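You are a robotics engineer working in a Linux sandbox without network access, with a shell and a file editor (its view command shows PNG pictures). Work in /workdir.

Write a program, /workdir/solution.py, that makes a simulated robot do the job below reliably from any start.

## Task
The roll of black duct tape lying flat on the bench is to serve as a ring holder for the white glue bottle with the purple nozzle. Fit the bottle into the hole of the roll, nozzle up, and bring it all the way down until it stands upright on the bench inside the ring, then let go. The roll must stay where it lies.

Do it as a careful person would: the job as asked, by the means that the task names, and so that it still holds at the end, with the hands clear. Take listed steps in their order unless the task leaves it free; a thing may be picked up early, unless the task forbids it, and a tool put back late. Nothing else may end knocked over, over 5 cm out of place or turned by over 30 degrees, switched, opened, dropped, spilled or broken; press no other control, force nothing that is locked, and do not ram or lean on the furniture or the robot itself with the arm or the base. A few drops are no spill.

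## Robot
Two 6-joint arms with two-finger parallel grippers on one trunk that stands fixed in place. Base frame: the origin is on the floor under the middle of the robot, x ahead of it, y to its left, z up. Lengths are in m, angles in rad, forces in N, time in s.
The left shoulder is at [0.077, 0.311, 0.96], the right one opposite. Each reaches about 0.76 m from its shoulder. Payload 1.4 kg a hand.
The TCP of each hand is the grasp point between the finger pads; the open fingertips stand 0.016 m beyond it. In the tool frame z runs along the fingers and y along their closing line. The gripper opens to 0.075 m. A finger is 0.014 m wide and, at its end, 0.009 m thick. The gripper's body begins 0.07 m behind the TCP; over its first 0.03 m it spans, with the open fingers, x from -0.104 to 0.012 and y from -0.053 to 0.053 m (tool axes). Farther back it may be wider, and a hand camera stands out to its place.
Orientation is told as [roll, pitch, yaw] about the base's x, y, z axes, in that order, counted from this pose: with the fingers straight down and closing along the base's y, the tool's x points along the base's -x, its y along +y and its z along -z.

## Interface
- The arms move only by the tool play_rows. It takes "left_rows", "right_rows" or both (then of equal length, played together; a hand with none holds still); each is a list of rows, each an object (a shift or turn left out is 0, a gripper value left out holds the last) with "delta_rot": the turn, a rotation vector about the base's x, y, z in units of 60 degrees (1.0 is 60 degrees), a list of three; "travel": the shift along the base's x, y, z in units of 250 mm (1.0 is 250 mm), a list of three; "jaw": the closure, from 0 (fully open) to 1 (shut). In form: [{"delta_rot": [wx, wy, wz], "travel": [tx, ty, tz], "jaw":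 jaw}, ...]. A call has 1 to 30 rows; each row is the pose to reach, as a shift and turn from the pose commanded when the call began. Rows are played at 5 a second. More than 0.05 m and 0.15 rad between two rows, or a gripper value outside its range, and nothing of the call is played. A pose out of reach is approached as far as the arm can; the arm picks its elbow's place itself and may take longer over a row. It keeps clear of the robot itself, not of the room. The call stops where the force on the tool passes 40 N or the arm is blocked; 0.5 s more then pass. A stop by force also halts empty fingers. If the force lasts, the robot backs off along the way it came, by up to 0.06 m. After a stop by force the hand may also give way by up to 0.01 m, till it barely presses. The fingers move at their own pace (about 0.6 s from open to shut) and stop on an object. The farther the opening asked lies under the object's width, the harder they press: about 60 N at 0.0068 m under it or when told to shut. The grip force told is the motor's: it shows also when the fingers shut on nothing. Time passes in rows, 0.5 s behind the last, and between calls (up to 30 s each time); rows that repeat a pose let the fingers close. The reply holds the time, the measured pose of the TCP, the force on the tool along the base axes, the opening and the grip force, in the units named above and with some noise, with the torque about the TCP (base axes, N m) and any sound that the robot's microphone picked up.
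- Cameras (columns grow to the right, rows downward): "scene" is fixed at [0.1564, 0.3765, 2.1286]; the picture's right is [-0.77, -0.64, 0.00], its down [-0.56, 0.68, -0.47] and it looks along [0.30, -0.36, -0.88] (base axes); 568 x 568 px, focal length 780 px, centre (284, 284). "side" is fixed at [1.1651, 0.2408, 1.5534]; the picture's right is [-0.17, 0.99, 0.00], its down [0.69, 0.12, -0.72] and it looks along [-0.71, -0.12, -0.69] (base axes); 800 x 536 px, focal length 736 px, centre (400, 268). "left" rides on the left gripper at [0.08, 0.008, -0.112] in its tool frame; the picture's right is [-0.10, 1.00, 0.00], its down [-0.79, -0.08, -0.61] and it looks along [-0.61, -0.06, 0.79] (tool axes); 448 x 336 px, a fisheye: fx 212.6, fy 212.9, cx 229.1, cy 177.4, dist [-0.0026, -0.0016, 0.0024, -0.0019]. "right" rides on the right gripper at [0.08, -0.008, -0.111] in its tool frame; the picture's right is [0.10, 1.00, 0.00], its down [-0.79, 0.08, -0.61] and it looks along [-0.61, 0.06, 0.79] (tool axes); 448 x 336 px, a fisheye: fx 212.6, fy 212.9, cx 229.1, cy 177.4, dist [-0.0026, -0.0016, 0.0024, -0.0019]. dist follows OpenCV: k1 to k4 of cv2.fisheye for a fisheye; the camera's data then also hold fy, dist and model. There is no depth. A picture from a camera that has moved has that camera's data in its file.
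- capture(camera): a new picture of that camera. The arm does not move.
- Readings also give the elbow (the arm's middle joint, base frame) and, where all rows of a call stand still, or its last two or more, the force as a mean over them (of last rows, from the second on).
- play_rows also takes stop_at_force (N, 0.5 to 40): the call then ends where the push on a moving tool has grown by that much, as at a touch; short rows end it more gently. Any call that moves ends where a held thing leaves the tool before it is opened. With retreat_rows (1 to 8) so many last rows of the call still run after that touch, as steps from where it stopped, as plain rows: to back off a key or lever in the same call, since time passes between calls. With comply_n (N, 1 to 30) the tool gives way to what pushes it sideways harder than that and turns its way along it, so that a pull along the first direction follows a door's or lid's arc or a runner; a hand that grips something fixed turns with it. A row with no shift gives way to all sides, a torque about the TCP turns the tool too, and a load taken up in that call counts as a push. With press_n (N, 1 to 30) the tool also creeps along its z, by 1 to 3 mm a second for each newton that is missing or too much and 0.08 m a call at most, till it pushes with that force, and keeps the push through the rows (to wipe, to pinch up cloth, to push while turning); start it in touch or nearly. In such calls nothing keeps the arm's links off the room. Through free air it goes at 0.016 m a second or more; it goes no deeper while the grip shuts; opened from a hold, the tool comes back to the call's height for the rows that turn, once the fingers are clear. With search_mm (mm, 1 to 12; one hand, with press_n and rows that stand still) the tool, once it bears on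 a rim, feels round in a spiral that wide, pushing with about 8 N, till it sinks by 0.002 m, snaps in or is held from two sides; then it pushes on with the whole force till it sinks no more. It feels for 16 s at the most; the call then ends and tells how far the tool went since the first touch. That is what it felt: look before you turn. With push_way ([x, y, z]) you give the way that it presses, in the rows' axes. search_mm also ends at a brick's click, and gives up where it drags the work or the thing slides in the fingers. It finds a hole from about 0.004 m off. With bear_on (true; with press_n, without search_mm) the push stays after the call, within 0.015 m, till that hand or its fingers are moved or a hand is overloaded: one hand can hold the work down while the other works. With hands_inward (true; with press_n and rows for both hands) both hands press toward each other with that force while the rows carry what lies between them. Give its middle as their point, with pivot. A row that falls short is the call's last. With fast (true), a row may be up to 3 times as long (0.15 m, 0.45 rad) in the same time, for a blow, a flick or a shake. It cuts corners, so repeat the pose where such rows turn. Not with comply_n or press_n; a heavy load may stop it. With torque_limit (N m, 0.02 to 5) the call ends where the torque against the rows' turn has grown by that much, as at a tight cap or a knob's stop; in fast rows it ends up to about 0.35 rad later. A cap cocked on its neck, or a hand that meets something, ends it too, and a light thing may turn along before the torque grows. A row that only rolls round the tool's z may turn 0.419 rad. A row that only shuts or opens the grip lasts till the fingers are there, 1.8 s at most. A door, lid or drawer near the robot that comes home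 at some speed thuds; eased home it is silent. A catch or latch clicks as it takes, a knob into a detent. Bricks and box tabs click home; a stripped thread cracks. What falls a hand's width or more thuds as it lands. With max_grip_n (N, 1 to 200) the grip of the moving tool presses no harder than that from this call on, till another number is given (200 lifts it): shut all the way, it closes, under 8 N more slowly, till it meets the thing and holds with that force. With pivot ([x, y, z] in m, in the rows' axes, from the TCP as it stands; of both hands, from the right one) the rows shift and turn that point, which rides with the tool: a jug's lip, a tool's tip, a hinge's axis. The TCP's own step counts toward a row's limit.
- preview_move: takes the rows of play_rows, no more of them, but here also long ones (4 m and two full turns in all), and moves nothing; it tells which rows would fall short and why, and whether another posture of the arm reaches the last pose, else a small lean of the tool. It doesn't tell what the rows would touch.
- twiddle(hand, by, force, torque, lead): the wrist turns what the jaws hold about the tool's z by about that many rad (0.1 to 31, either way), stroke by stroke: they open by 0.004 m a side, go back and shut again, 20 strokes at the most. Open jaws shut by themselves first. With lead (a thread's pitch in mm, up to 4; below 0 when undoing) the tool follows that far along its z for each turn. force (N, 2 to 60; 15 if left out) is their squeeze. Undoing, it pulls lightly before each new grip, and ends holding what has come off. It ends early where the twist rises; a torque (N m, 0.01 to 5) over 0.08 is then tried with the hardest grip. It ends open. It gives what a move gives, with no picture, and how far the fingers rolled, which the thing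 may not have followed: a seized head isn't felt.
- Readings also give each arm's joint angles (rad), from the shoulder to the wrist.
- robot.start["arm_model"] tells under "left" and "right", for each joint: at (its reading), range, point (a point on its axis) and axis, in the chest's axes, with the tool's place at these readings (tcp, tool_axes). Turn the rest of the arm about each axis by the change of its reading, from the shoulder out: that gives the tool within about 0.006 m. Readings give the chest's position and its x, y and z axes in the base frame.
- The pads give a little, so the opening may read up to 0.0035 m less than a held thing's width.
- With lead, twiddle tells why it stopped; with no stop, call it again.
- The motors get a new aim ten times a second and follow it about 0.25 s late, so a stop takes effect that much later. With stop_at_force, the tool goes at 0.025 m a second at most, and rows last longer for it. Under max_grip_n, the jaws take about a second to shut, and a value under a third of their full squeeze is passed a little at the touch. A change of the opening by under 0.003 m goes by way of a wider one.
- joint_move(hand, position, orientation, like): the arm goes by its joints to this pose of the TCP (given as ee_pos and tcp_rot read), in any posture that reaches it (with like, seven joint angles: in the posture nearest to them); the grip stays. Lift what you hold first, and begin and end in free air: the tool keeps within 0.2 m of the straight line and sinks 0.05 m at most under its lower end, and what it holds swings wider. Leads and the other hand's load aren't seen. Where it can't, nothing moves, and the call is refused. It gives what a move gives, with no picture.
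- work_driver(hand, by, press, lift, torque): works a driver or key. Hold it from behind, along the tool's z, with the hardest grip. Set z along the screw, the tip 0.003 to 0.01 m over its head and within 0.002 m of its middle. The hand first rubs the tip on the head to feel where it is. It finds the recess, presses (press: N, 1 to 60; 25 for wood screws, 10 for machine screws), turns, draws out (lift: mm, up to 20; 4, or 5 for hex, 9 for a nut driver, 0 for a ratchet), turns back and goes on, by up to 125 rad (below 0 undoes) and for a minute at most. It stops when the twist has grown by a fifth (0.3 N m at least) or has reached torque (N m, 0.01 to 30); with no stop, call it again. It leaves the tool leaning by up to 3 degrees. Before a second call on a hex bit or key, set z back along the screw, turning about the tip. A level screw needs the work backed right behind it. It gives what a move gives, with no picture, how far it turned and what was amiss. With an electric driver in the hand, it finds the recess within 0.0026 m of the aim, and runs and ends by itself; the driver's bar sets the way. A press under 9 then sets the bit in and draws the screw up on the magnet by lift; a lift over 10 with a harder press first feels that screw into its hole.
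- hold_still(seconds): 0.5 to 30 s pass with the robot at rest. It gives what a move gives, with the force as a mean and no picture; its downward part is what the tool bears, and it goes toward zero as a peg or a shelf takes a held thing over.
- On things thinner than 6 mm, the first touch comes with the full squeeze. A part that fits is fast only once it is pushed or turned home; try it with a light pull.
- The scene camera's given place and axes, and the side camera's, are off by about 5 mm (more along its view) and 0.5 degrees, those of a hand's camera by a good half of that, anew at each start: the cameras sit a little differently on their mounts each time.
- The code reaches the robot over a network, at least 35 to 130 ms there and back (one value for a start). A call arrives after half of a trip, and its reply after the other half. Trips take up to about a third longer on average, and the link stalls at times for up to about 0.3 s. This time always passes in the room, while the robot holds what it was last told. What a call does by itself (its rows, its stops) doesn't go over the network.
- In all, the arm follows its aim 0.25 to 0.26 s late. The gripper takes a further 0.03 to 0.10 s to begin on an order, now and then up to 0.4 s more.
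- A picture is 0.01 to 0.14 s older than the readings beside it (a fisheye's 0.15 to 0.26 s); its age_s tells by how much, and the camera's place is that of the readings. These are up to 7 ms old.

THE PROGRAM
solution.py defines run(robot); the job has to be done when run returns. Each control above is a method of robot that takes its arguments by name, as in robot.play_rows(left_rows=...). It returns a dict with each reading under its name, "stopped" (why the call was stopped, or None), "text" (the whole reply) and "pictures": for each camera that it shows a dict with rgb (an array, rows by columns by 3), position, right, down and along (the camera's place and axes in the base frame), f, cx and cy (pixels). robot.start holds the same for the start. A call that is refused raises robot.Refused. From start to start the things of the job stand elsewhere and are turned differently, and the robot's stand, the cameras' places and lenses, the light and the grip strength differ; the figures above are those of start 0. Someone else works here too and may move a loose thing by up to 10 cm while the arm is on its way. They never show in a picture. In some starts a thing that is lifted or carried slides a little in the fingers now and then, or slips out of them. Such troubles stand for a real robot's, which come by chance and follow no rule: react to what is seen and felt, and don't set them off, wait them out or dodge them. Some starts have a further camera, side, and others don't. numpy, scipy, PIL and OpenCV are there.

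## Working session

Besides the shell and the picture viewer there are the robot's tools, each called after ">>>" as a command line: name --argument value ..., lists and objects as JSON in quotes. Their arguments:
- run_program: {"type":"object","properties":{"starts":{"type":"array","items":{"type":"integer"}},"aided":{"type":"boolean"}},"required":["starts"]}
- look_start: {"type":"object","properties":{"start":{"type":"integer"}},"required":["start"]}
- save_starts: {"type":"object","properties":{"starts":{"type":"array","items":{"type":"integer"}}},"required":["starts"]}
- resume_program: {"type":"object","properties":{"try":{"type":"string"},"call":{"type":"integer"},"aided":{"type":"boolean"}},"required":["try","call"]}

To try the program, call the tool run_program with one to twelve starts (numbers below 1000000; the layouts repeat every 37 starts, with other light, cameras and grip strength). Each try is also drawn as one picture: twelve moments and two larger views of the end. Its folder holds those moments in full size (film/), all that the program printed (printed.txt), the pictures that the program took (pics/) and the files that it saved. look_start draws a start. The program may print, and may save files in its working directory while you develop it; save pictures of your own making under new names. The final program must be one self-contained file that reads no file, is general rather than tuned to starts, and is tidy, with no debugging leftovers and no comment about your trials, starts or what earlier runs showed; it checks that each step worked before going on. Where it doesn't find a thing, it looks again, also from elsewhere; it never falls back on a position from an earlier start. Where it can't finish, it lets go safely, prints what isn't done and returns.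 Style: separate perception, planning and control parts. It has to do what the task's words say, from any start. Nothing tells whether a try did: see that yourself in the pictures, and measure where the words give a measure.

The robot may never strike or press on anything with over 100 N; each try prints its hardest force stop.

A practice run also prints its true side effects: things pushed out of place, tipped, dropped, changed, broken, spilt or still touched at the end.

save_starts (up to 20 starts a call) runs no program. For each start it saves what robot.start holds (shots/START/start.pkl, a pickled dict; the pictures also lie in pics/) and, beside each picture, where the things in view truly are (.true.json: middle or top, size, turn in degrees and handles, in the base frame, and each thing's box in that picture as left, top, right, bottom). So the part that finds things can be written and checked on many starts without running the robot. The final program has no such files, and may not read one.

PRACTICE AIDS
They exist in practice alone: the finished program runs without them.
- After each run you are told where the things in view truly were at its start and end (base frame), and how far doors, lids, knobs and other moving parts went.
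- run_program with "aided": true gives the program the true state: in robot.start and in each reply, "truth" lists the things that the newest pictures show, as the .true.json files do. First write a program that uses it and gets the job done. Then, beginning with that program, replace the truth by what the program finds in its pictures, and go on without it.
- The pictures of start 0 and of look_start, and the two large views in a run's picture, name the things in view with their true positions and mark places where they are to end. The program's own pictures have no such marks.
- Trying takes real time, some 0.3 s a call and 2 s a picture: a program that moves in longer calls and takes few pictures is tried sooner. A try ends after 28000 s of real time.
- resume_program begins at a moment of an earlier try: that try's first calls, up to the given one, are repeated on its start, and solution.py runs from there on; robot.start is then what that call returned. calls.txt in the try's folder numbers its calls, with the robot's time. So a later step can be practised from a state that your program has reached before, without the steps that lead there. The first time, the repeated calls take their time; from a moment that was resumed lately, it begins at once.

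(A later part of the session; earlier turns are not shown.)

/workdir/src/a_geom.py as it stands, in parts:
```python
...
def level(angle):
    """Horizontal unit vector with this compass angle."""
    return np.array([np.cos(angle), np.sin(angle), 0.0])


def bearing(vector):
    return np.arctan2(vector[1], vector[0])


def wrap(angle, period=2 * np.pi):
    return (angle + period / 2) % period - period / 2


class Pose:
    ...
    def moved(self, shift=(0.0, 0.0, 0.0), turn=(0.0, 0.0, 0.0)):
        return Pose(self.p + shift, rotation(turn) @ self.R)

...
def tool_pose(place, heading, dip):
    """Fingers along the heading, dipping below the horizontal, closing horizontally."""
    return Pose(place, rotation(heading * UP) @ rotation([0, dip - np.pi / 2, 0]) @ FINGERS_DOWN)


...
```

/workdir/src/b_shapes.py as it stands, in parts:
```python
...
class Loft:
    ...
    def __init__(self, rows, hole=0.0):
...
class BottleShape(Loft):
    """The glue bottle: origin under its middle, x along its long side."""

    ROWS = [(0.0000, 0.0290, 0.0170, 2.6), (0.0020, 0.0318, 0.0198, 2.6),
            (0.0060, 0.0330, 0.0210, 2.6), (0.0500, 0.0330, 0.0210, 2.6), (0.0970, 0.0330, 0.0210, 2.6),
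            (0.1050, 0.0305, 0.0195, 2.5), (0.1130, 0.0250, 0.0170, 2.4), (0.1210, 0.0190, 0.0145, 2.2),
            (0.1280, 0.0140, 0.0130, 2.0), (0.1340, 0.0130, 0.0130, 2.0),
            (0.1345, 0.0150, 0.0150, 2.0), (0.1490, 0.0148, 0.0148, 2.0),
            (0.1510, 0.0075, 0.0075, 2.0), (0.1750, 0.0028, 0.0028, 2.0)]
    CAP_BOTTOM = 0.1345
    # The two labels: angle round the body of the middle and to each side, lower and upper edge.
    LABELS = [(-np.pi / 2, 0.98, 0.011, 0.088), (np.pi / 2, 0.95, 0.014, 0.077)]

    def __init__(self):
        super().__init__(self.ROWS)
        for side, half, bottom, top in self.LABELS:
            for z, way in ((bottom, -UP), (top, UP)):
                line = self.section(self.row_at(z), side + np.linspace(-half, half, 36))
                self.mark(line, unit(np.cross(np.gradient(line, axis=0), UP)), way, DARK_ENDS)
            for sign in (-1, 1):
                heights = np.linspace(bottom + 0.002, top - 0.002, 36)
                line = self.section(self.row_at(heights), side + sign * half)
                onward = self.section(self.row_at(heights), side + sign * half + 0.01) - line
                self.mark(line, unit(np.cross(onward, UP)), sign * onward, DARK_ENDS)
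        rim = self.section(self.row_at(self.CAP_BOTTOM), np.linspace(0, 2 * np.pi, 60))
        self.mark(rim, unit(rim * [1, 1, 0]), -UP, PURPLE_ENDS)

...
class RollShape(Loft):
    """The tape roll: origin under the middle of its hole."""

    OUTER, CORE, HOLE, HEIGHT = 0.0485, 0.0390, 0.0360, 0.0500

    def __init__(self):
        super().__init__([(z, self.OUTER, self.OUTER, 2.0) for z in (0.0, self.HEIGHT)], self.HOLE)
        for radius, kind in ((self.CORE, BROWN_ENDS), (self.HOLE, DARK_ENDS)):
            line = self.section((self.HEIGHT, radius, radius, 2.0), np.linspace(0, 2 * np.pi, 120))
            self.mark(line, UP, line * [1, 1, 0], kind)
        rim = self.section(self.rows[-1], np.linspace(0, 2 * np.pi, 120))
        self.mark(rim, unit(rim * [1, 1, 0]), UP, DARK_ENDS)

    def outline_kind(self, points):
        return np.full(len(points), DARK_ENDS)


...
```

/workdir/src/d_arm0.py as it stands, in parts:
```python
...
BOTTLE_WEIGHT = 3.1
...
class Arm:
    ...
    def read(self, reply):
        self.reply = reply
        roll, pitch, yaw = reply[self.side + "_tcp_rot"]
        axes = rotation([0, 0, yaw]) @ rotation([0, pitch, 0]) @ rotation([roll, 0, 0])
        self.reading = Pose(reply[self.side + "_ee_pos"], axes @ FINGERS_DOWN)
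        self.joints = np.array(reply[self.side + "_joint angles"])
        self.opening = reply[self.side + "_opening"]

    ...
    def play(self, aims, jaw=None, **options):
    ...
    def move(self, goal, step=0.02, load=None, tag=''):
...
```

```bash
cd /workdir; python3 - <<'E'
import re
s=open('src/b_shapes.py').read()
a=s.index('    ROWS = ['); b=s.index('    def __init__(self):\n        super().__init__(self.ROWS)')
s=s[:a]+'''    ROWS = [(0.0000, 0.0298, 0.0165, 2.65), (0.0015, 0.0319, 0.0188, 2.65), (0.0045, 0.0326, 0.0206, 2.65),
            (0.0120, 0.0330, 0.0209, 2.65), (0.0920, 0.0332, 0.0210, 2.65), (0.0970, 0.0326, 0.0206, 2.65),
            (0.1020, 0.0305, 0.0192, 2.65), (0.1080, 0.0266, 0.0168, 2.55), (0.1150, 0.0215, 0.0153, 2.50),
            (0.1220, 0.0168, 0.0145, 2.20), (0.1280, 0.0133, 0.0130, 2.00), (0.1329, 0.0122, 0.0122, 2.00),
            (0.1334, 0.0147, 0.0147, 2.00), (0.1482, 0.0147, 0.0147, 2.00), (0.1513, 0.0074, 0.0074, 2.00),
            (0.1750, 0.0028, 0.0028, 2.00)]
    CAP_BOTTOM, CAP_MIDDLE = 0.1334, 0.141
    # The two labels: angle round the body of the middle and to each side, lower and upper edge.
    LABELS = [(-np.pi / 2, 1.097, 0.0132, 0.0882), (np.pi / 2, 0.936, 0.0161, 0.0769)]

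'''+s[b:]
s=s.replace('0.0485, 0.0390, 0.0360, 0.0500','0.0480, 0.0399, 0.0370, 0.0497')
open('src/b_shapes.py','w').write(s)
E
cat > exp4.py <<'E'
import pickle
LOG=[]
def thing(r,name):
    for t in r['truth']:
        if t['name']==name: return t
def run(robot):
    f=open('trace.txt','w')
    A=Arm(robot,'left'); dip=np.radians(25)
    def tell(tag):
        b=thing(A.reply,'glue bottle')
        print(f"{A.reply['t']:.1f} {tag} op {A.opening} F {A.reply['left_finger_force']} tcp {A.reading.p}",b and (b['centre'],b['yaw'],b['tilt']),A.reply.get('heard',''),file=f)
        return b
    r0=thing(robot.start,'duct tape roll')['centre']
    for attempt in range(3):
      try:
        b=tell('begin'); B=np.array(b['centre'])
        if b['tilt']>5: return
        h0=bearing(B-A.chain.root); d=wrap(np.radians(b['yaw'])-h0,np.pi); cap=abs(d)>0.9
        hd=h0 if cap else h0+np.clip(d,-0.5,0.5)
        u=level(hd); G=np.r_[B[:2],0.941 if cap else 0.885]
        A.move(tool_pose(G-0.12*u+[0,0,0.04],hd,dip),0.035)
        A.move(tool_pose(G-0.07*u+[0,0,0.005],hd,dip))
        b=tell('near')
        if np.linalg.norm(B-b['centre'])>0.005: print('MOVED bottle'); continue
        A.move(tool_pose(G+0.005*u,hd,dip),0.01)
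        A.play([A.aim]*4,jaw=1.0,max_grip_n=200 if int(abs(robot.start['left_ee_pos'][0])*1e4)%2 else 40); b=tell('shut')
        g=A.reading; op=A.opening; t0=A.reply['t']; rel0=np.array(b['centre'])-g.p; msg='held'; F=A.reply['left_finger_force']
        way=[(0,0,0.006),(0,0,0.012),(0,0,0.012),(0,0,0.012),(0,0,0.012)]+[(0.003*k,0.01*np.sin(k),0.012) for k in range(1,9)]+[(0.024,0.02*(k%2),0.012+0.01*min(k,5)) for k in range(1,12)]+[(0.01,0,0.03),(0.01,0,0.01)]
        for w in way:
            A.move(g.moved(w),0.01,load=BOTTLE_WEIGHT); b=tell('carry')
            rel=np.array(b['centre'])-A.reading.p
            if rel[2]-rel0[2]<-0.006 or abs(A.opening-op)>0.002:
                print(f"  attempt {attempt} cap {cap} F {F} op {op}->{A.opening} slid {1000*(rel[2]-rel0[2]):.0f} at {A.reply['t']-t0:.1f}s lift {w[2]}"); rel0=rel; op=A.opening
                if b['centre'][2]<0.892:
                    for k in range(3): A.read(robot.hold_still(seconds=0.5)); tell('wait')
                    msg='dropped'; break
        print(f"attempt {attempt} cap {cap} F {F} op {op} {msg} {A.reply['t']-t0:.1f}s")
        b=tell('x'); A.move(A.reading.moved([0,0,0.886-b['centre'][2]]),0.005); A.move(A.reading,0.005,load=0.0)
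      except Interrupted as e:
        print('INT',attempt,e,A.reply['t']-t0); tell('int'); A.load=0
      A.play([A.aim]*3,jaw=0.0); tell('open')
      A.move(A.reading.moved(-0.09*level(hd)+[0,0,0.02]),0.015); tell('back')
    if np.linalg.norm(np.array(r0)-thing(A.reply,'duct tape roll')['centre'])>0.003: print('MOVED roll')
    pickle.dump(LOG,open('log.pkl','wb'))
E
cat src/a_geom.py src/d_arm0.py exp4.py > solution.py
python3 - <<'E'
import pickle,numpy as np
for i in range(28):
    s=pickle.load(open(f'/workdir/shots/{i}/start.pkl','rb')); print(i,np.round(s['left_ee_pos'],2),np.round(s['right_ee_pos'],2),end=' | ' if i%3<2 else '\n')
E
```

```text
0 [0.26 0.46 1.  ] [ 0.26 -0.08  1.  ] | 1 [0.27 0.06 1.  ] [ 0.27 -0.19  1.02] | 2 [0.24 0.49 1.  ] [ 0.27 -0.05  1.  ]
3 [0.31 0.12 1.  ] [ 0.3  -0.15  1.  ] | 4 [0.24 0.49 1.  ] [ 0.26 -0.06  1.  ] | 5 [0.25 0.1  1.  ] [ 0.33 -0.22  1.  ]
6 [0.26 0.09 1.  ] [ 0.31 -0.12  1.  ] | 7 [0.29 0.17 1.  ] [ 0.31 -0.12  1.  ] | 8 [0.28 0.18 1.  ] [ 0.26 -0.08  1.  ]
9 [0.25 0.48 1.  ] [ 0.25 -0.11  1.03] | 10 [0.23 0.49 1.  ] [ 0.27 -0.05  1.  ] | 11 [0.24 0.49 1.  ] [ 0.26 -0.09  1.  ]
12 [0.27 0.07 1.  ] [ 0.28 -0.18  1.  ] | 13 [0.25 0.1  1.  ] [ 0.25 -0.11  1.02] | 14 [0.27 0.07 1.  ] [ 0.32 -0.22  1.  ]
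15 [0.3  0.15 1.03] [ 0.26 -0.09  1.  ] | 16 [0.25 0.48 1.  ] [ 0.26 -0.08  1.  ] | 17 [0.28 0.17 1.  ] [ 0.26 -0.07  1.  ]
18 [0.25 0.48 1.  ] [ 0.26 -0.09  1.  ] | 19 [0.3  0.15 1.  ] [ 0.29 -0.16  1.  ] | 20 [0.29 0.16 1.  ] [ 0.26 -0.08  1.  ]
21 [0.29 0.17 1.  ] [ 0.26 -0.08  1.  ] | 22 [0.28 0.18 1.  ] [ 0.26 -0.08  1.  ] | 23 [0.3  0.13 1.  ] [ 0.29 -0.17  1.  ]
24 [0.29 0.16 1.  ] [ 0.31 -0.13  1.  ] | 25 [0.3  0.14 1.  ] [ 0.3  -0.14  1.  ] | 26 [0.3  0.14 1.  ] [ 0.29 -0.16  1.  ]
27 [0.29 0.16 1.  ] [ 0.31 -0.12  1.  ] | 
```

>>> run_program --starts '[2,10,11,18,22,9]' --aided true

```text
start 2: the program ran to its end; ended at 127 s after 102 calls; force stops 0; side effects: none; picture: runs/007_start2/film.png
truly, at the start (base frame, m): glue bottle middle [0.553, 0.183, 0.887], turned -98.0 degrees; strand board bench top middle [1.017, -0.35, 0.791], turned -90.0 degrees; duct tape roll middle [0.557, -0.04, 0.825], turned -52.0 degrees; pliers handle middle [0.604, -0.22, 0.809], turned to 0.0 degrees (shut 0.0, open 28.0); pliers middle [0.63, -0.223, 0.808], turned -121.0 degrees
truly, at the end (base frame, m): glue bottle middle [0.583, 0.189, 0.887], turned -98.0 degrees; strand board bench top middle [1.017, -0.35, 0.791], turned -90.0 degrees; duct tape roll middle [0.557, -0.04, 0.825], turned -52.0 degrees; tape strip middle [0.755, -0.068, 0.8], turned -87.0 degrees; pliers handle middle [0.604, -0.22, 0.809], turned to 0.0 degrees (shut 0.0, open 28.0); pliers middle [0.63, -0.223, 0.808], turned -121.0 degrees
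truly, parts that move: pliers handle turns from 0 (shut) to 28 (open) degrees: 0 at the start, 0 to 0 on the way, 0 at the end
attempt 0 cap True F 39.5 op 0.0284 held 28.2s
attempt 1 cap True F 40.6 op 0.0281 held 28.3s
attempt 2 cap True F 40.5 op 0.0289 held 28.0s

start 10: the program ran to its end; ended at 114 s after 102 calls; force stops 0; side effects: none; picture: runs/007_start10/film.png
truly, at the start (base frame, m): glue bottle middle [0.575, 0.25, 0.887], turned 24.0 degrees; strand board bench top middle [1.017, -0.35, 0.791], turned -90.0 degrees; duct tape roll middle [0.604, -0.043, 0.825], turned -52.0 degrees; pliers handle middle [0.604, -0.22, 0.809], turned to 0.0 degrees (shut 0.0, open 28.0)
truly, at the end (base frame, m): glue bottle middle [0.596, 0.264, 0.887], turned 24.0 degrees; strand board bench top middle [1.017, -0.35, 0.791], turned -90.0 degrees; duct tape roll middle [0.604, -0.043, 0.825], turned -52.0 degrees; tape strip middle [0.755, -0.068, 0.8], turned -87.0 degrees; pliers handle middle [0.604, -0.22, 0.809], turned to 0.0 degrees (shut 0.0, open 28.0)
truly, parts that move: pliers handle turns from 0 (shut) to 28 (open) degrees: 0 at the start, 0 to 0 on the way, 0 at the end
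attempt 0 cap False F 58.7 op 0.0414 held 26.1s
attempt 1 cap False F 58.5 op 0.0408 held 26.0s
attempt 2 cap False F 58.9 op 0.0406 held 26.1s

start 11: the program ran to its end; ended at 130 s after 102 calls; force stops 0; side effects: none; picture: runs/007_start11/film.png
truly, at the start (base frame, m): glue bottle middle [0.706, 0.178, 0.887], turned 12.0 degrees; strand board bench top middle [1.067, -0.35, 0.791], turned -90.0 degrees; duct tape roll middle [0.627, -0.013, 0.825], turned -52.0 degrees
truly, at the end (base frame, m): glue bottle middle [0.739, 0.182, 0.887], turned 12.0 degrees; strand board bench top middle [1.067, -0.35, 0.791], turned -90.0 degrees; duct tape roll middle [0.627, -0.013, 0.825], turned -52.0 degrees; tape strip middle [0.805, -0.068, 0.8], turned -87.0 degrees; pliers handle middle [0.654, -0.22, 0.809], turned to 0.0 degrees (shut 0.0, open 28.0); pliers middle [0.68, -0.223, 0.808], turned -120.0 degrees
truly, parts that move: pliers handle turns from 0 (shut) to 28 (open) degrees: 0 at the start, 0 to 0 on the way, 0 at the end
attempt 0 cap False F 35.0 op 0.0408 held 28.8s
attempt 1 cap False F 34.9 op 0.0408 held 28.1s
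attempt 2 cap False F 34.8 op 0.041 held 28.1s

start 18: the program ran to its end; ended at 115 s after 102 calls; force stops 0; side effects: none; picture: runs/007_start18/film.png
truly, at the start (base frame, m): glue bottle middle [0.612, 0.143, 0.887], turned -7.0 degrees; strand board bench top middle [1.067, -0.35, 0.791], turned -90.0 degrees; duct tape roll middle [0.647, -0.029, 0.825], turned -52.0 degrees
truly, at the end (base frame, m): glue bottle middle [0.646, 0.153, 0.887], turned -7.0 degrees; strand board bench top middle [1.067, -0.35, 0.791], turned -90.0 degrees; duct tape roll middle [0.647, -0.029, 0.825], turned -52.0 degrees; tape strip middle [0.805, -0.068, 0.8], turned -87.0 degrees; pliers handle middle [0.654, -0.22, 0.809], turned to 0.0 degrees (shut 0.0, open 28.0); pliers middle [0.68, -0.223, 0.808], turned -121.0 degrees
truly, parts that move: pliers handle turns from 0 (shut) to 28 (open) degrees: 0 at the start, 0 to 0 on the way, 0 at the end
attempt 0 cap False F 53.2 op 0.041 held 25.8s
attempt 1 cap False F 53.1 op 0.0411 held 26.5s
attempt 2 cap False F 52.7 op 0.0409 held 26.2s

start 22: the program ran to its end; ended at 102 s after 80 calls; force stops 0; side effects: none; picture: runs/007_start22/film.png
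truly, at the start (base frame, m): glue bottle middle [0.65, 0.193, 0.887], turned -91.0 degrees; strand board bench top middle [1.067, -0.4, 0.791], turned -90.0 degrees; duct tape roll middle [0.615, -0.088, 0.825], turned -52.0 degrees
truly, at the end (base frame, m): glue bottle middle [0.673, 0.192, 0.887], turned -92.0 degrees; strand board bench top middle [1.067, -0.4, 0.791], turned -90.0 degrees; duct tape roll middle [0.615, -0.088, 0.825], turned -52.0 degrees; tape strip middle [0.805, -0.118, 0.8], turned -87.0 degrees
  attempt 0 cap True F 35.0 op 0.029->0.0292 slid -6 at 17.4s lift 0.062
attempt 0 cap True F 35.0 op 0.0292 held 27.5s
  attempt 1 cap True F 35.0 op 0.0289->0.0111 slid -37 at 1.7s lift 0.006
attempt 1 cap True F 35.0 op 0.0111 dropped 5.0s
  attempt 2 cap True F 34.7 op 0.0292->0.0292 slid -9 at 12.5s lift 0.022
attempt 2 cap True F 34.7 op 0.0292 held 27.6s

start 9: the program ran to its end; ended at 121 s after 102 calls; force stops 0; side effects: none; picture: runs/007_start9/film.png
truly, at the start (base frame, m): glue bottle middle [0.686, 0.209, 0.887], turned 156.0 degrees; strand board bench top middle [1.067, -0.4, 0.791], turned -90.0 degrees; duct tape roll middle [0.683, -0.109, 0.825], turned -52.0 degrees
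truly, at the end (base frame, m): glue bottle middle [0.717, 0.21, 0.887], turned 156.0 degrees; strand board bench top middle [1.067, -0.4, 0.791], turned -90.0 degrees; duct tape roll middle [0.683, -0.109, 0.825], turned -52.0 degrees; tape strip middle [0.805, -0.118, 0.8], turned -87.0 degrees
  attempt 0 cap False F 33.7 op 0.0411->0.0411 slid -6 at 13.3s lift 0.032
  attempt 0 cap False F 33.7 op 0.0411->0.0411 slid -6 at 21.7s lift 0.062
attempt 0 cap False F 33.7 op 0.0411 held 26.7s
attempt 1 cap False F 33.1 op 0.0409 held 26.9s
attempt 2 cap False F 33.6 op 0.0411 held 26.5s
```

```bash
cd /workdir && ls && cat src/a_geom.py && cat src/b_shapes.py
```

```text
an1.py
an2.py
an3.py
base.py
cal0.py
cal1.py
cal_ims.pkl
cal_poses.pkl
dbg.py
exp1.py
exp2.py
exp3.py
exp4.py
mont.py
pics
reach.py
runs
shots
show.py
solution.py
src
start0
summ.py
v
import cv2
import numpy as np

# ----------------------------------------------------------------------------
# Geometry
# ----------------------------------------------------------------------------

UP = np.array([0.0, 0.0, 1.0])
FINGERS_DOWN = np.diag([-1.0, 1.0, -1.0])


def rotation(vector):
    return cv2.Rodrigues(np.asarray(vector, float))[0]


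def rotation_vector(matrix):
    axis = 0.5 * np.array([matrix[2, 1] - matrix[1, 2], matrix[0, 2] - matrix[2, 0],
                           matrix[1, 0] - matrix[0, 1]])
    sine, cosine = np.linalg.norm(axis), 0.5 * (np.trace(matrix) - 1)
    if cosine < -0.99:
        return cv2.Rodrigues(np.ascontiguousarray(matrix))[0].ravel()
    return axis if sine < 1e-9 else axis * np.arctan2(sine, cosine) / sine


def unit(vectors):
    return vectors / np.maximum(np.linalg.norm(vectors, axis=-1, keepdims=True), 1e-12)


def level(angle):
    """Horizontal unit vector with this compass angle."""
    return np.array([np.cos(angle), np.sin(angle), 0.0])


def bearing(vector):
    return np.arctan2(vector[1], vector[0])


def wrap(angle, period=2 * np.pi):
    return (angle + period / 2) % period - period / 2


class Pose:
    """A place p and axes R (columns)."""

    def __init__(self, p=(0.0, 0.0, 0.0), R=None):
        self.p = np.array(p, float)
        self.R = np.eye(3) if R is None else np.array(R, float)

    def __matmul__(self, other):
        return Pose(self.R @ other.p + self.p, self.R @ other.R)

    def inverse(self):
        return Pose(-self.R.T @ self.p, self.R.T)

    def apply(self, points):
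        return np.asarray(points) @ self.R.T + self.p

    def moved(self, shift=(0.0, 0.0, 0.0), turn=(0.0, 0.0, 0.0)):
        return Pose(self.p + shift, rotation(turn) @ self.R)

    def minus(self, other):
        """Shift and turn that lead from the other pose to this one."""
        return np.r_[self.p - other.p, rotation_vector(self.R @ other.R.T)]

    def toward(self, other, share):
        step = share * other.minus(self)
        return self.moved(step[:3], step[3:])

    @property
    def yaw(self):
        return bearing(self.R[:, 0])

    @property
    def tilt(self):
        return np.arccos(np.clip(self.R[2, 2], -1, 1))


def upright(place, yaw=0.0):
    return Pose(place, rotation(yaw * UP))


def tool_pose(place, heading, dip):
    """Fingers along the heading, dipping below the horizontal, closing horizontally."""
    return Pose(place, rotation(heading * UP) @ rotation([0, dip - np.pi / 2, 0]) @ FINGERS_DOWN)


class Chain:
    """Kinematics of one arm, as its motors read it."""

    def __init__(self, start, side):
        model = start["arm_model"][side]
        chest = Pose(start["chest position"], np.array(start["chest axes"]).T)
        self.home = np.array(model["at"])
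        self.limits = np.array(model["range"])
        self.points = chest.apply(model["point"])
        self.axes = unit(np.array(model["axis"]) @ chest.R.T)
        left, _, right = np.linalg.svd(np.array(model["tool_axes"]).T)
        self.tool = chest @ Pose(model["tcp"], left @ right)
        self.root = self.points[0]

    def links(self, joints):
        """The tool's pose, and a point and the direction of every joint's axis."""
        frame, points, axes = Pose(), [], []
        for point, axis, change in zip(self.points, self.axes, joints - self.home):
            points.append(frame.apply(point))
            axes.append(frame.R @ axis)
            turn = rotation(axis * change)
            frame = frame @ Pose(point - turn @ point, turn)
        return frame @ self.tool, np.array(points), np.array(axes)

    def forward(self, joints):
        return self.links(joints)[0]

    def inverse(self, goal, seed=None):
        """Joint angles for the goal, or None where it is out of reach."""
        joints = np.array(self.home if seed is None else seed)
        for _ in range(40):
            pose, points, axes = self.links(joints)
            error = goal.minus(pose) * [1, 1, 1, 0.3, 0.3, 0.3]
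            if np.linalg.norm(error) < 5e-5:
                return joints
            jacobian = np.vstack([np.cross(axes, pose.p - points).T, 0.3 * axes.T])
            step = jacobian.T @ np.linalg.solve(jacobian @ jacobian.T + 2e-5 * np.eye(6), error)
            step *= min(1.0, 0.4 / max(np.abs(step).max(), 1e-9))
            joints = np.clip(joints + step, *self.limits.T)
        return None


# ----------------------------------------------------------------------------
# Shapes of the things
# ----------------------------------------------------------------------------

# What an edge looks like, going from its inner to its outer side.
ANY_STEP, PURPLE_ENDS, DARK_ENDS, BROWN_ENDS = range(4)


class Loft:
    """A solid of stacked superellipses: rows of height, half length, half width, exponent."""

    def __init__(self, rows, hole=0.0):
        self.rows, self.hole = np.array(rows), hole
        self.height = self.rows[-1, 0]
        self.centre = 0.5 * self.height * UP
        self.radius = np.hypot(0.5 * self.height, self.rows[:, 1].max())
        angles = np.linspace(0, 2 * np.pi, 121)
        points, normals = [], []
        for low, high in zip(self.rows[:-1], self.rows[1:]):
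            count = 2 + int(np.linalg.norm((high - low)[:3]) / 0.0025)
            strip = np.array([self.section(row, angles) for row in np.linspace(low, high, count)])
            points.append(strip)
            normals.append(unit(np.cross(np.gradient(strip, axis=1), np.gradient(strip, axis=0))))
        ends = np.ones_like(points[0][:1]) * UP
        self.points = np.concatenate([points[0][:1], *points, points[-1][-1:]])
        self.normals = np.concatenate([-ends, *normals, ends])
        self.marks = []

    @staticmethod
    def section(row, angles):
        z, a, b, n = row
        x, y = np.cos(angles), np.sin(angles)
        scale = (np.abs(x) ** n + np.abs(y) ** n) ** (-1 / n)
        return np.stack(np.broadcast_arrays(a * scale * x, b * scale * y, z), axis=-1)

    def row_at(self, z):
        return [z] + [np.interp(z, self.rows[:, 0], column) for column in self.rows.T[1:]]

    def contains(self, points):
        x, y, z = np.moveaxis(points, -1, 0)
        _, a, b, n = self.row_at(z)
        return ((z > 0) & (z < self.height) & (x * x + y * y >= self.hole ** 2)
                & (np.abs(x / a) ** n + np.abs(y / b) ** n < 1))

    def mark(self, points, facing, outward, kind):
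        """Adds a line on the surface where the colour changes."""
        self.marks.append((points, np.gradient(points, axis=0), facing + 0 * points,
                           outward + 0 * points, kind))

    def outline_kind(self, points):
        raise NotImplementedError

    def edges(self, eye):
        """Points of the outline and the marks seen from the eye, the way across each, its kind."""
        facing = np.sum(self.normals * (eye - self.points), axis=-1)
        points, across = [], []
        for a, b in ((np.s_[:, :-1], np.s_[:, 1:]), (np.s_[:-1], np.s_[1:])):
            flips = facing[a] * facing[b] < 0
            share = (facing[a][flips] / (facing[a][flips] - facing[b][flips]))[:, None]
            points.append((1 - share) * self.points[a][flips] + share * self.points[b][flips])
            across.append((1 - share) * self.normals[a][flips] + share * self.normals[b][flips])
        kinds = [self.outline_kind(part) for part in points]
        for line, tangent, normal, outward, kind in self.marks:
            sight = unit(eye - line)
            way = np.cross(tangent, sight)
            way *= np.sign(np.sum(way * outward, axis=1))[:, None]
            seen = np.sum(sight * normal, axis=1) > 0.25
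            points.append(line[seen])
            across.append(way[seen])
            kinds.append(np.full(seen.sum(), kind))
        return np.concatenate(points), unit(np.concatenate(across)), np.concatenate(kinds)


class BottleShape(Loft):
    """The glue bottle: origin under its middle, x along its long side."""

    ROWS = [(0.0000, 0.0298, 0.0165, 2.65), (0.0015, 0.0319, 0.0188, 2.65), (0.0045, 0.0326, 0.0206, 2.65),
            (0.0120, 0.0330, 0.0209, 2.65), (0.0920, 0.0332, 0.0210, 2.65), (0.0970, 0.0326, 0.0206, 2.65),
            (0.1020, 0.0305, 0.0192, 2.65), (0.1080, 0.0266, 0.0168, 2.55), (0.1150, 0.0215, 0.0153, 2.50),
            (0.1220, 0.0168, 0.0145, 2.20), (0.1280, 0.0133, 0.0130, 2.00), (0.1329, 0.0122, 0.0122, 2.00),
            (0.1334, 0.0147, 0.0147, 2.00), (0.1482, 0.0147, 0.0147, 2.00), (0.1513, 0.0074, 0.0074, 2.00),
            (0.1750, 0.0028, 0.0028, 2.00)]
    CAP_BOTTOM, CAP_MIDDLE = 0.1334, 0.141
    # The two labels: angle round the body of the middle and to each side, lower and upper edge.
    LABELS = [(-np.pi / 2, 1.097, 0.0132, 0.0882), (np.pi / 2, 0.936, 0.0161, 0.0769)]

    def __init__(self):
        super().__init__(self.ROWS)
        for side, half, bottom, top in self.LABELS:
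            for z, way in ((bottom, -UP), (top, UP)):
                line = self.section(self.row_at(z), side + np.linspace(-half, half, 36))
                self.mark(line, unit(np.cross(np.gradient(line, axis=0), UP)), way, DARK_ENDS)
            for sign in (-1, 1):
                heights = np.linspace(bottom + 0.002, top - 0.002, 36)
                line = self.section(self.row_at(heights), side + sign * half)
                onward = self.section(self.row_at(heights), side + sign * half + 0.01) - line
                self.mark(line, unit(np.cross(onward, UP)), sign * onward, DARK_ENDS)
        rim = self.section(self.row_at(self.CAP_BOTTOM), np.linspace(0, 2 * np.pi, 60))
        self.mark(rim, unit(rim * [1, 1, 0]), -UP, PURPLE_ENDS)

    def outline_kind(self, points):
        return np.where(points[:, 2] > self.CAP_BOTTOM - 1e-4, PURPLE_ENDS, ANY_STEP)


class RollShape(Loft):
    """The tape roll: origin under the middle of its hole."""

    OUTER, CORE, HOLE, HEIGHT = 0.0480, 0.0399, 0.0370, 0.0497

    def __init__(self):
        super().__init__([(z, self.OUTER, self.OUTER, 2.0) for z in (0.0, self.HEIGHT)], self.HOLE)
        for radius, kind in ((self.CORE, BROWN_ENDS), (self.HOLE, DARK_ENDS)):
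            line = self.section((self.HEIGHT, radius, radius, 2.0), np.linspace(0, 2 * np.pi, 120))
            self.mark(line, UP, line * [1, 1, 0], kind)
        rim = self.section(self.rows[-1], np.linspace(0, 2 * np.pi, 120))
        self.mark(rim, unit(rim * [1, 1, 0]), UP, DARK_ENDS)

    def outline_kind(self, points):
        return np.full(len(points), DARK_ENDS)


class HandShape:
    """A rough solid of a gripper in its tool frame, for what it hides and what it may touch."""

    centre, radius = np.array([-0.04, 0.0, -0.07]), 0.125

    def __init__(self, opening):
        self.opening = opening

    def contains(self, points):
        x, y, z = np.moveaxis(points, -1, 0)
        back = (0.016 - z) / 0.086
        beside = np.abs(y) - self.opening / 2
        fingers = ((back > -0.03) & (back < 1) & (x < 0.008 + 0.008 * back) & (x > -0.008 - 0.06 * back)
                   & (beside > 0) & (beside < 0.010 + 0.03 * back))
        body = (z < -0.068) & (z > -0.2) & (x < 0.018) & (x > -0.104) & (np.abs(y) < 0.06)
        return fingers | body


BOTTLE, ROLL = BottleShape(), RollShape()
```

```bash
cd /workdir && cat src/c_fit.py && cat src/d_arm0.py
```

```text
# ----------------------------------------------------------------------------
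# Perception: fitting the shapes to pictures
# ----------------------------------------------------------------------------

class Body:
    """Something whose pose a fit adjusts; a shape makes it show in the pictures."""

    def __init__(self, pose, shape=None):
        self.pose, self.shape = pose, shape


class Tie:
    """Belief that a body lies at a pose (in the base frame, or in another body's frame)."""

    def __init__(self, body, shift, turn, anchor=None):
        self.body, self.anchor = body, anchor
        self.pose = body.pose if anchor is None else anchor.pose.inverse() @ body.pose
        self.weights = 1 / np.r_[np.broadcast_to(shift, 3), np.broadcast_to(turn, 3)]

    def error(self):
        expected = self.pose if self.anchor is None else self.anchor.pose @ self.pose
        return self.body.pose.minus(expected) * self.weights


class View(Body):
    """A picture with its camera; the pose's axes are right, down and along."""

    def __init__(self, picture):
        axes = np.column_stack([picture["right"], picture["down"], picture["along"]])
        left, _, right = np.linalg.svd(axes)
        super().__init__(Pose(picture["position"], left @ right))
        self.told = self.pose
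        self.focal = np.array([picture["f"], picture.get("fy", picture["f"])], float)
        self.middle = np.array([picture["cx"], picture["cy"]], float) - 0.5
        self.fisheye = picture.get("model") == "fisheye"
        self.dist = np.array(picture.get("dist", ()), float)
        self.hands = []
        self.rgb = picture["rgb"]
        red, green, blue = np.moveaxis(cv2.GaussianBlur(self.rgb.astype(np.float32), (0, 0), 0.6), -1, 0)
        grey = (red + green + blue) / 3
        purple = np.clip(np.minimum(blue - green, 2 * (red - green)) / (blue + 25), 0, 1)
        brown = np.clip((red - blue) / (red + 25), 0, 1)
        self.layers = np.dstack([grey / 255, purple, brown])

    def project(self, points):
        local = (points - self.pose.p) @ self.pose.R
        off = np.maximum(np.linalg.norm(local[..., :2], axis=-1), 1e-9)
        if self.fisheye:
            angle = np.arctan2(off, local[..., 2])
            scale = angle * np.polyval(np.r_[self.dist[::-1], 1], np.minimum(angle, 1.3) ** 2) / off
        else:
            scale = 1 / np.maximum(local[..., 2], 1e-3)
        return local[..., :2] * scale[..., None] * self.focal + self.middle

    def ray(self, pixel):
        flat = (np.asarray(pixel, float) - self.middle) / self.focal
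        off = max(np.linalg.norm(flat), 1e-9)
        return self.pose.R @ unit(np.r_[flat, off / np.tan(off) if self.fisheye else 1.0])

    def shows(self, pixels, margin=3):
        height, width = self.layers.shape[:2]
        inside = np.all((pixels > margin) & (pixels < np.array([width, height]) - 1 - margin), axis=-1)
        if self.fisheye:
            inside &= np.linalg.norm(pixels - self.middle, axis=-1) < 0.49 * width - margin
        return inside

    def sample(self, pixels):
        grid = pixels.reshape(len(pixels), -1, 2).astype(np.float32)
        values = cv2.remap(self.layers, grid, None, cv2.INTER_LINEAR, borderMode=cv2.BORDER_REPLICATE)
        return values.reshape(pixels.shape[:-1] + (3,))

    def hidden(self, points, bodies):
        """Which points lie behind one of the bodies or one of the grippers."""
        result = np.zeros(len(points), bool)
        solids = [(body.pose, body.shape) for body in bodies]
        solids += [(anchor.pose @ tool, shape) for anchor, tool, shape in self.hands]
        for pose, shape in solids:
            frame = pose.inverse()
            local = frame.apply(points)
            sight = frame.apply(self.pose.p) - local
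            length = np.linalg.norm(sight, axis=1)
            sight /= length[:, None]
            middle = np.sum((shape.centre - local) * sight, axis=1)
            half = shape.radius ** 2 - np.sum((shape.centre - local) ** 2, axis=1) + middle ** 2
            half = np.sqrt(np.maximum(half, 0))
            near, far = np.maximum(middle - half, 0.002), np.minimum(middle + half, length)
            rays = np.flatnonzero((far > near) & ~result)
            steps = np.linspace(near[rays], far[rays], 28, axis=1)
            result[rays] = shape.contains(local[rays, None] + steps[..., None] * sight[rays, None]).any(axis=1)
        return result


class Edges:
    """A body's edges as one view should show them, and the picture's steps near each."""

    def __init__(self, view, body, bodies, reach):
        self.view, self.body = view, body
        local, across, kinds = body.shape.edges(body.pose.inverse().apply(view.pose.p))
        pixels = view.project(body.pose.apply(local))
        cells = np.round(pixels / 2.5).astype(int) @ [4, 40000] + kinds
        keep = np.unique(cells, return_index=True)[1]
        keep = keep[view.shows(pixels[keep])]
        keep = keep[~view.hidden(body.pose.apply(local[keep] + 0.0008 * across[keep]), bodies)]
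        self.local, self.kinds, self.pixels = local[keep], kinds[keep], pixels[keep]
        self.count = len(keep)
        beside = view.project(body.pose.apply(self.local + 0.0005 * across[keep]))
        self.normals = unit(beside - self.pixels)
        self.offsets = np.arange(-reach, reach + 0.25, 0.5)
        self.strength = self.find_steps(reach) if self.count else np.zeros((0, len(self.offsets)))

    def find_steps(self, reach):
        """For each edge point and offset, how well a step of the right kind sits just there."""
        along = np.arange(-reach - 1.5, reach + 1.75, 0.5)
        line = self.pixels[:, None] + along[:, None] * self.normals[:, None]
        tangent = self.normals[:, None, ::-1] * [1, -1]
        values = np.mean([self.view.sample(line + k * tangent) for k in (-1.2, 0.0, 1.2)], axis=0)
        grey, purple, brown = np.moveaxis(values[:, 4:] - values[:, :-4], -1, 0)
        grey = grey / (0.25 + 0.5 * values[..., 0].mean(axis=1, keepdims=True))
        response = np.choose(self.kinds[:, None], [
            np.sqrt(grey ** 2 + 0.2 * (purple ** 2 + brown ** 2)),
            np.maximum(-purple, 0) * (0.6 + 2 * np.abs(grey)),
            np.maximum(grey, 0),
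            np.maximum(-brown - grey, 0) * (brown < 0)])
        before, here, after = response[:, :-2], response[:, 1:-1], response[:, 2:]
        peak = (here > before) & (here >= after) & self.view.shows(line[:, 3:-3], margin=1)
        self.places = self.offsets + peak * 0.25 * (after - before) / np.maximum(2 * here - before - after, 1e-6)
        self.rising = np.sign(grey[:, 1:-1])
        return peak * here ** 2 / (here ** 2 + 0.10 ** 2)

    def match(self, spread):
        """Offset from each edge point to the steps near it, and how far they are trusted."""
        pixels = self.view.project(self.body.pose.apply(self.local))
        gaps = self.places - np.sum((pixels - self.pixels) * self.normals, axis=1)[:, None]
        votes = self.strength * np.exp(-0.5 * (gaps / spread) ** 2)
        total = votes.sum(axis=1)
        return np.sum(votes * gaps, axis=1) / (total + 1e-9), total / (total + 0.25)

    def slopes(self):
        """Pixels that each edge point moves across its edge for a shift of its point."""
        points = self.body.pose.apply(self.local)
        moved = self.view.project(points[:, None] + 1e-4 * np.eye(3)) - self.view.project(points)[:, None]
        return points, np.sum(moved * self.normals[:, None], axis=-1) / 1e-4

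    def support(self):
        """For each edge point, how much better than chance the picture has a step on it."""
        if not self.count:
            return np.zeros(0)
        near = np.max(self.strength * np.exp(-0.5 * (self.places / 0.9) ** 2), axis=1)
        return near - 0.5 * self.strength.sum(axis=1) * 2.2 / (self.offsets[-1] - self.offsets[0])


def cross_matrix(v):
    return np.array([[0, -v[2], v[1]], [v[2], 0, -v[0]], [-v[1], v[0], 0]])


def fit(views, things, ties, spreads=(4.0, 2.5, 1.5, 1.0), scenery=()):
    """Moves all tied bodies till the things' edges lie on the pictures' steps.

    Returns the edges at the result, and the covariance of each tied body's pose.
    """
    slots = {}
    for tie in ties:
        slots.setdefault(tie.body, slice(6 * len(slots), 6 * len(slots) + 6))
    size = 6 * len(slots)
    solids = [*things, *scenery]
    normal = np.eye(size)
    for spread in spreads:
        found = [Edges(view, thing, solids, int(2.5 * spread + 2)) for view in views for thing in things]
        found = [edges for edges in found if edges.count]
        for _ in range(4):
            rows, errors = [], []
            for tie in ties:
                row = np.zeros((6, size))
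                row[:, slots[tie.body]] = np.eye(6)
                if tie.anchor in slots:
                    carried = np.eye(6)
                    carried[:3, 3:] = -cross_matrix(tie.body.pose.p - tie.anchor.pose.p)
                    row[:, slots[tie.anchor]] = -carried
                rows.append(row * tie.weights[:, None])
                errors.append(-tie.error())
            for edges in found:
                gaps, trust = edges.match(spread)
                points, slopes = edges.slopes()
                row = np.zeros((edges.count, size))
                for body, sign in ((edges.body, 1), (edges.view, -1)):
                    if body in slots:
                        row[:, slots[body]] = sign * np.hstack([slopes, np.cross(points - body.pose.p, slopes)])
                weights = np.sqrt(trust) / (1.5 * spread)
                rows.append(row * weights[:, None])
                errors.append(gaps * weights)
            rows, errors = np.vstack(rows), np.concatenate(errors)
            normal = rows.T @ rows
            step = np.linalg.solve(normal, rows.T @ errors)
            for body, slot in slots.items():
                body.pose = body.pose.moved(step[slot][:3], step[slot][3:])
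    covariance = np.linalg.inv(normal)
    found = {(view, thing): Edges(view, thing, solids, 5) for view in views for thing in things}
    return found, {body: covariance[slot, slot] for body, slot in slots.items()}

# ----------------------------------------------------------------------------
# Control
# ----------------------------------------------------------------------------

STIFFNESS = np.array([80.0, 80.0, 1.0, 80.0, 11.5, 11.5, 11.5])
FRICTION = np.array([0.003, 0.017, 0.0, 0.011, 0.008, 0.004, 0.004])
BOTTLE_WEIGHT = 3.1


class Interrupted(Exception):
    pass


class Arm:
    def __init__(self, robot, side):
        self.robot, self.side = robot, side
        self.chain = Chain(robot.start, side)
        self.aim = self.chain.home.copy()
        self.load = 0.0
        self.load_at = np.zeros(3)
        self.bias = np.zeros(7)
        self.friction = FRICTION.copy()
        self.read(robot.start)

    def read(self, reply):
        self.reply = reply
        roll, pitch, yaw = reply[self.side + "_tcp_rot"]
        axes = rotation([0, 0, yaw]) @ rotation([0, pitch, 0]) @ rotation([roll, 0, 0])
        self.reading = Pose(reply[self.side + "_ee_pos"], axes @ FINGERS_DOWN)
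        self.joints = np.array(reply[self.side + "_joint angles"])
        self.opening = reply[self.side + "_opening"]

    def sag(self, joints, load):
        pose, points, axes = self.chain.links(joints)
        lever = np.cross(axes, pose.apply(self.load_at) - points)
        return -load * lever[:, 2] / STIFFNESS

    def play(self, aims, jaw=None, **options):
        origin = self.chain.forward(self.aim)
        rows = []
        for aim in aims:
            step = self.chain.forward(aim).minus(origin)
            rows.append({"travel": (step[:3] / 0.25).tolist(), "delta_rot": (step[3:] / (np.pi / 3)).tolist()})
            if jaw is not None:
                rows[-1]["jaw"] = jaw
        self.read(self.robot.play_rows(**{self.side + "_rows": rows}, **options))
        self.aim = np.array(aims[-1])
        if self.reply["stopped"]:
            self.aim = self.joints.copy()
            raise Interrupted(self.reply["stopped"])

    def move(self, goal, step=0.02, load=None, tag=''):
        load = self.load if load is None else load
        start = self.chain.forward(self.joints)
        change = goal.minus(start)
        count = int(np.ceil(max(1, np.linalg.norm(change[:3]) / step, np.linalg.norm(change[3:]) / (3.5 * step))))
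        before = self.joints
        joints, aims, way = self.joints, [], np.zeros(7)
        for k in range(1, count + 1):
            ahead = self.chain.inverse(start.toward(goal, k / count), joints)
            if ahead is None:
                raise Interrupted('out of reach')
            way = np.where(np.abs(ahead - joints) > 0.0015 / count, np.sign(ahead - joints), 0)
            joints = ahead
            aims.append(joints - self.sag(joints, load) - self.bias + way * self.friction)
        self.load = load
        fine = []
        last = self.aim
        for a in aims:
            d = self.chain.forward(a).minus(self.chain.forward(last))
            n = int(np.ceil(max(np.linalg.norm(d[:3]) / 0.045, np.linalg.norm(d[3:]) / 0.13, 1e-6)))
            fine += [last + (a - last) * i / n for i in range(1, n + 1)]
            last = a
        self.play(fine)
        LOG.append((tag, self.side, before, joints, self.joints, self.aim, self.sag(joints, load), way, load))
```

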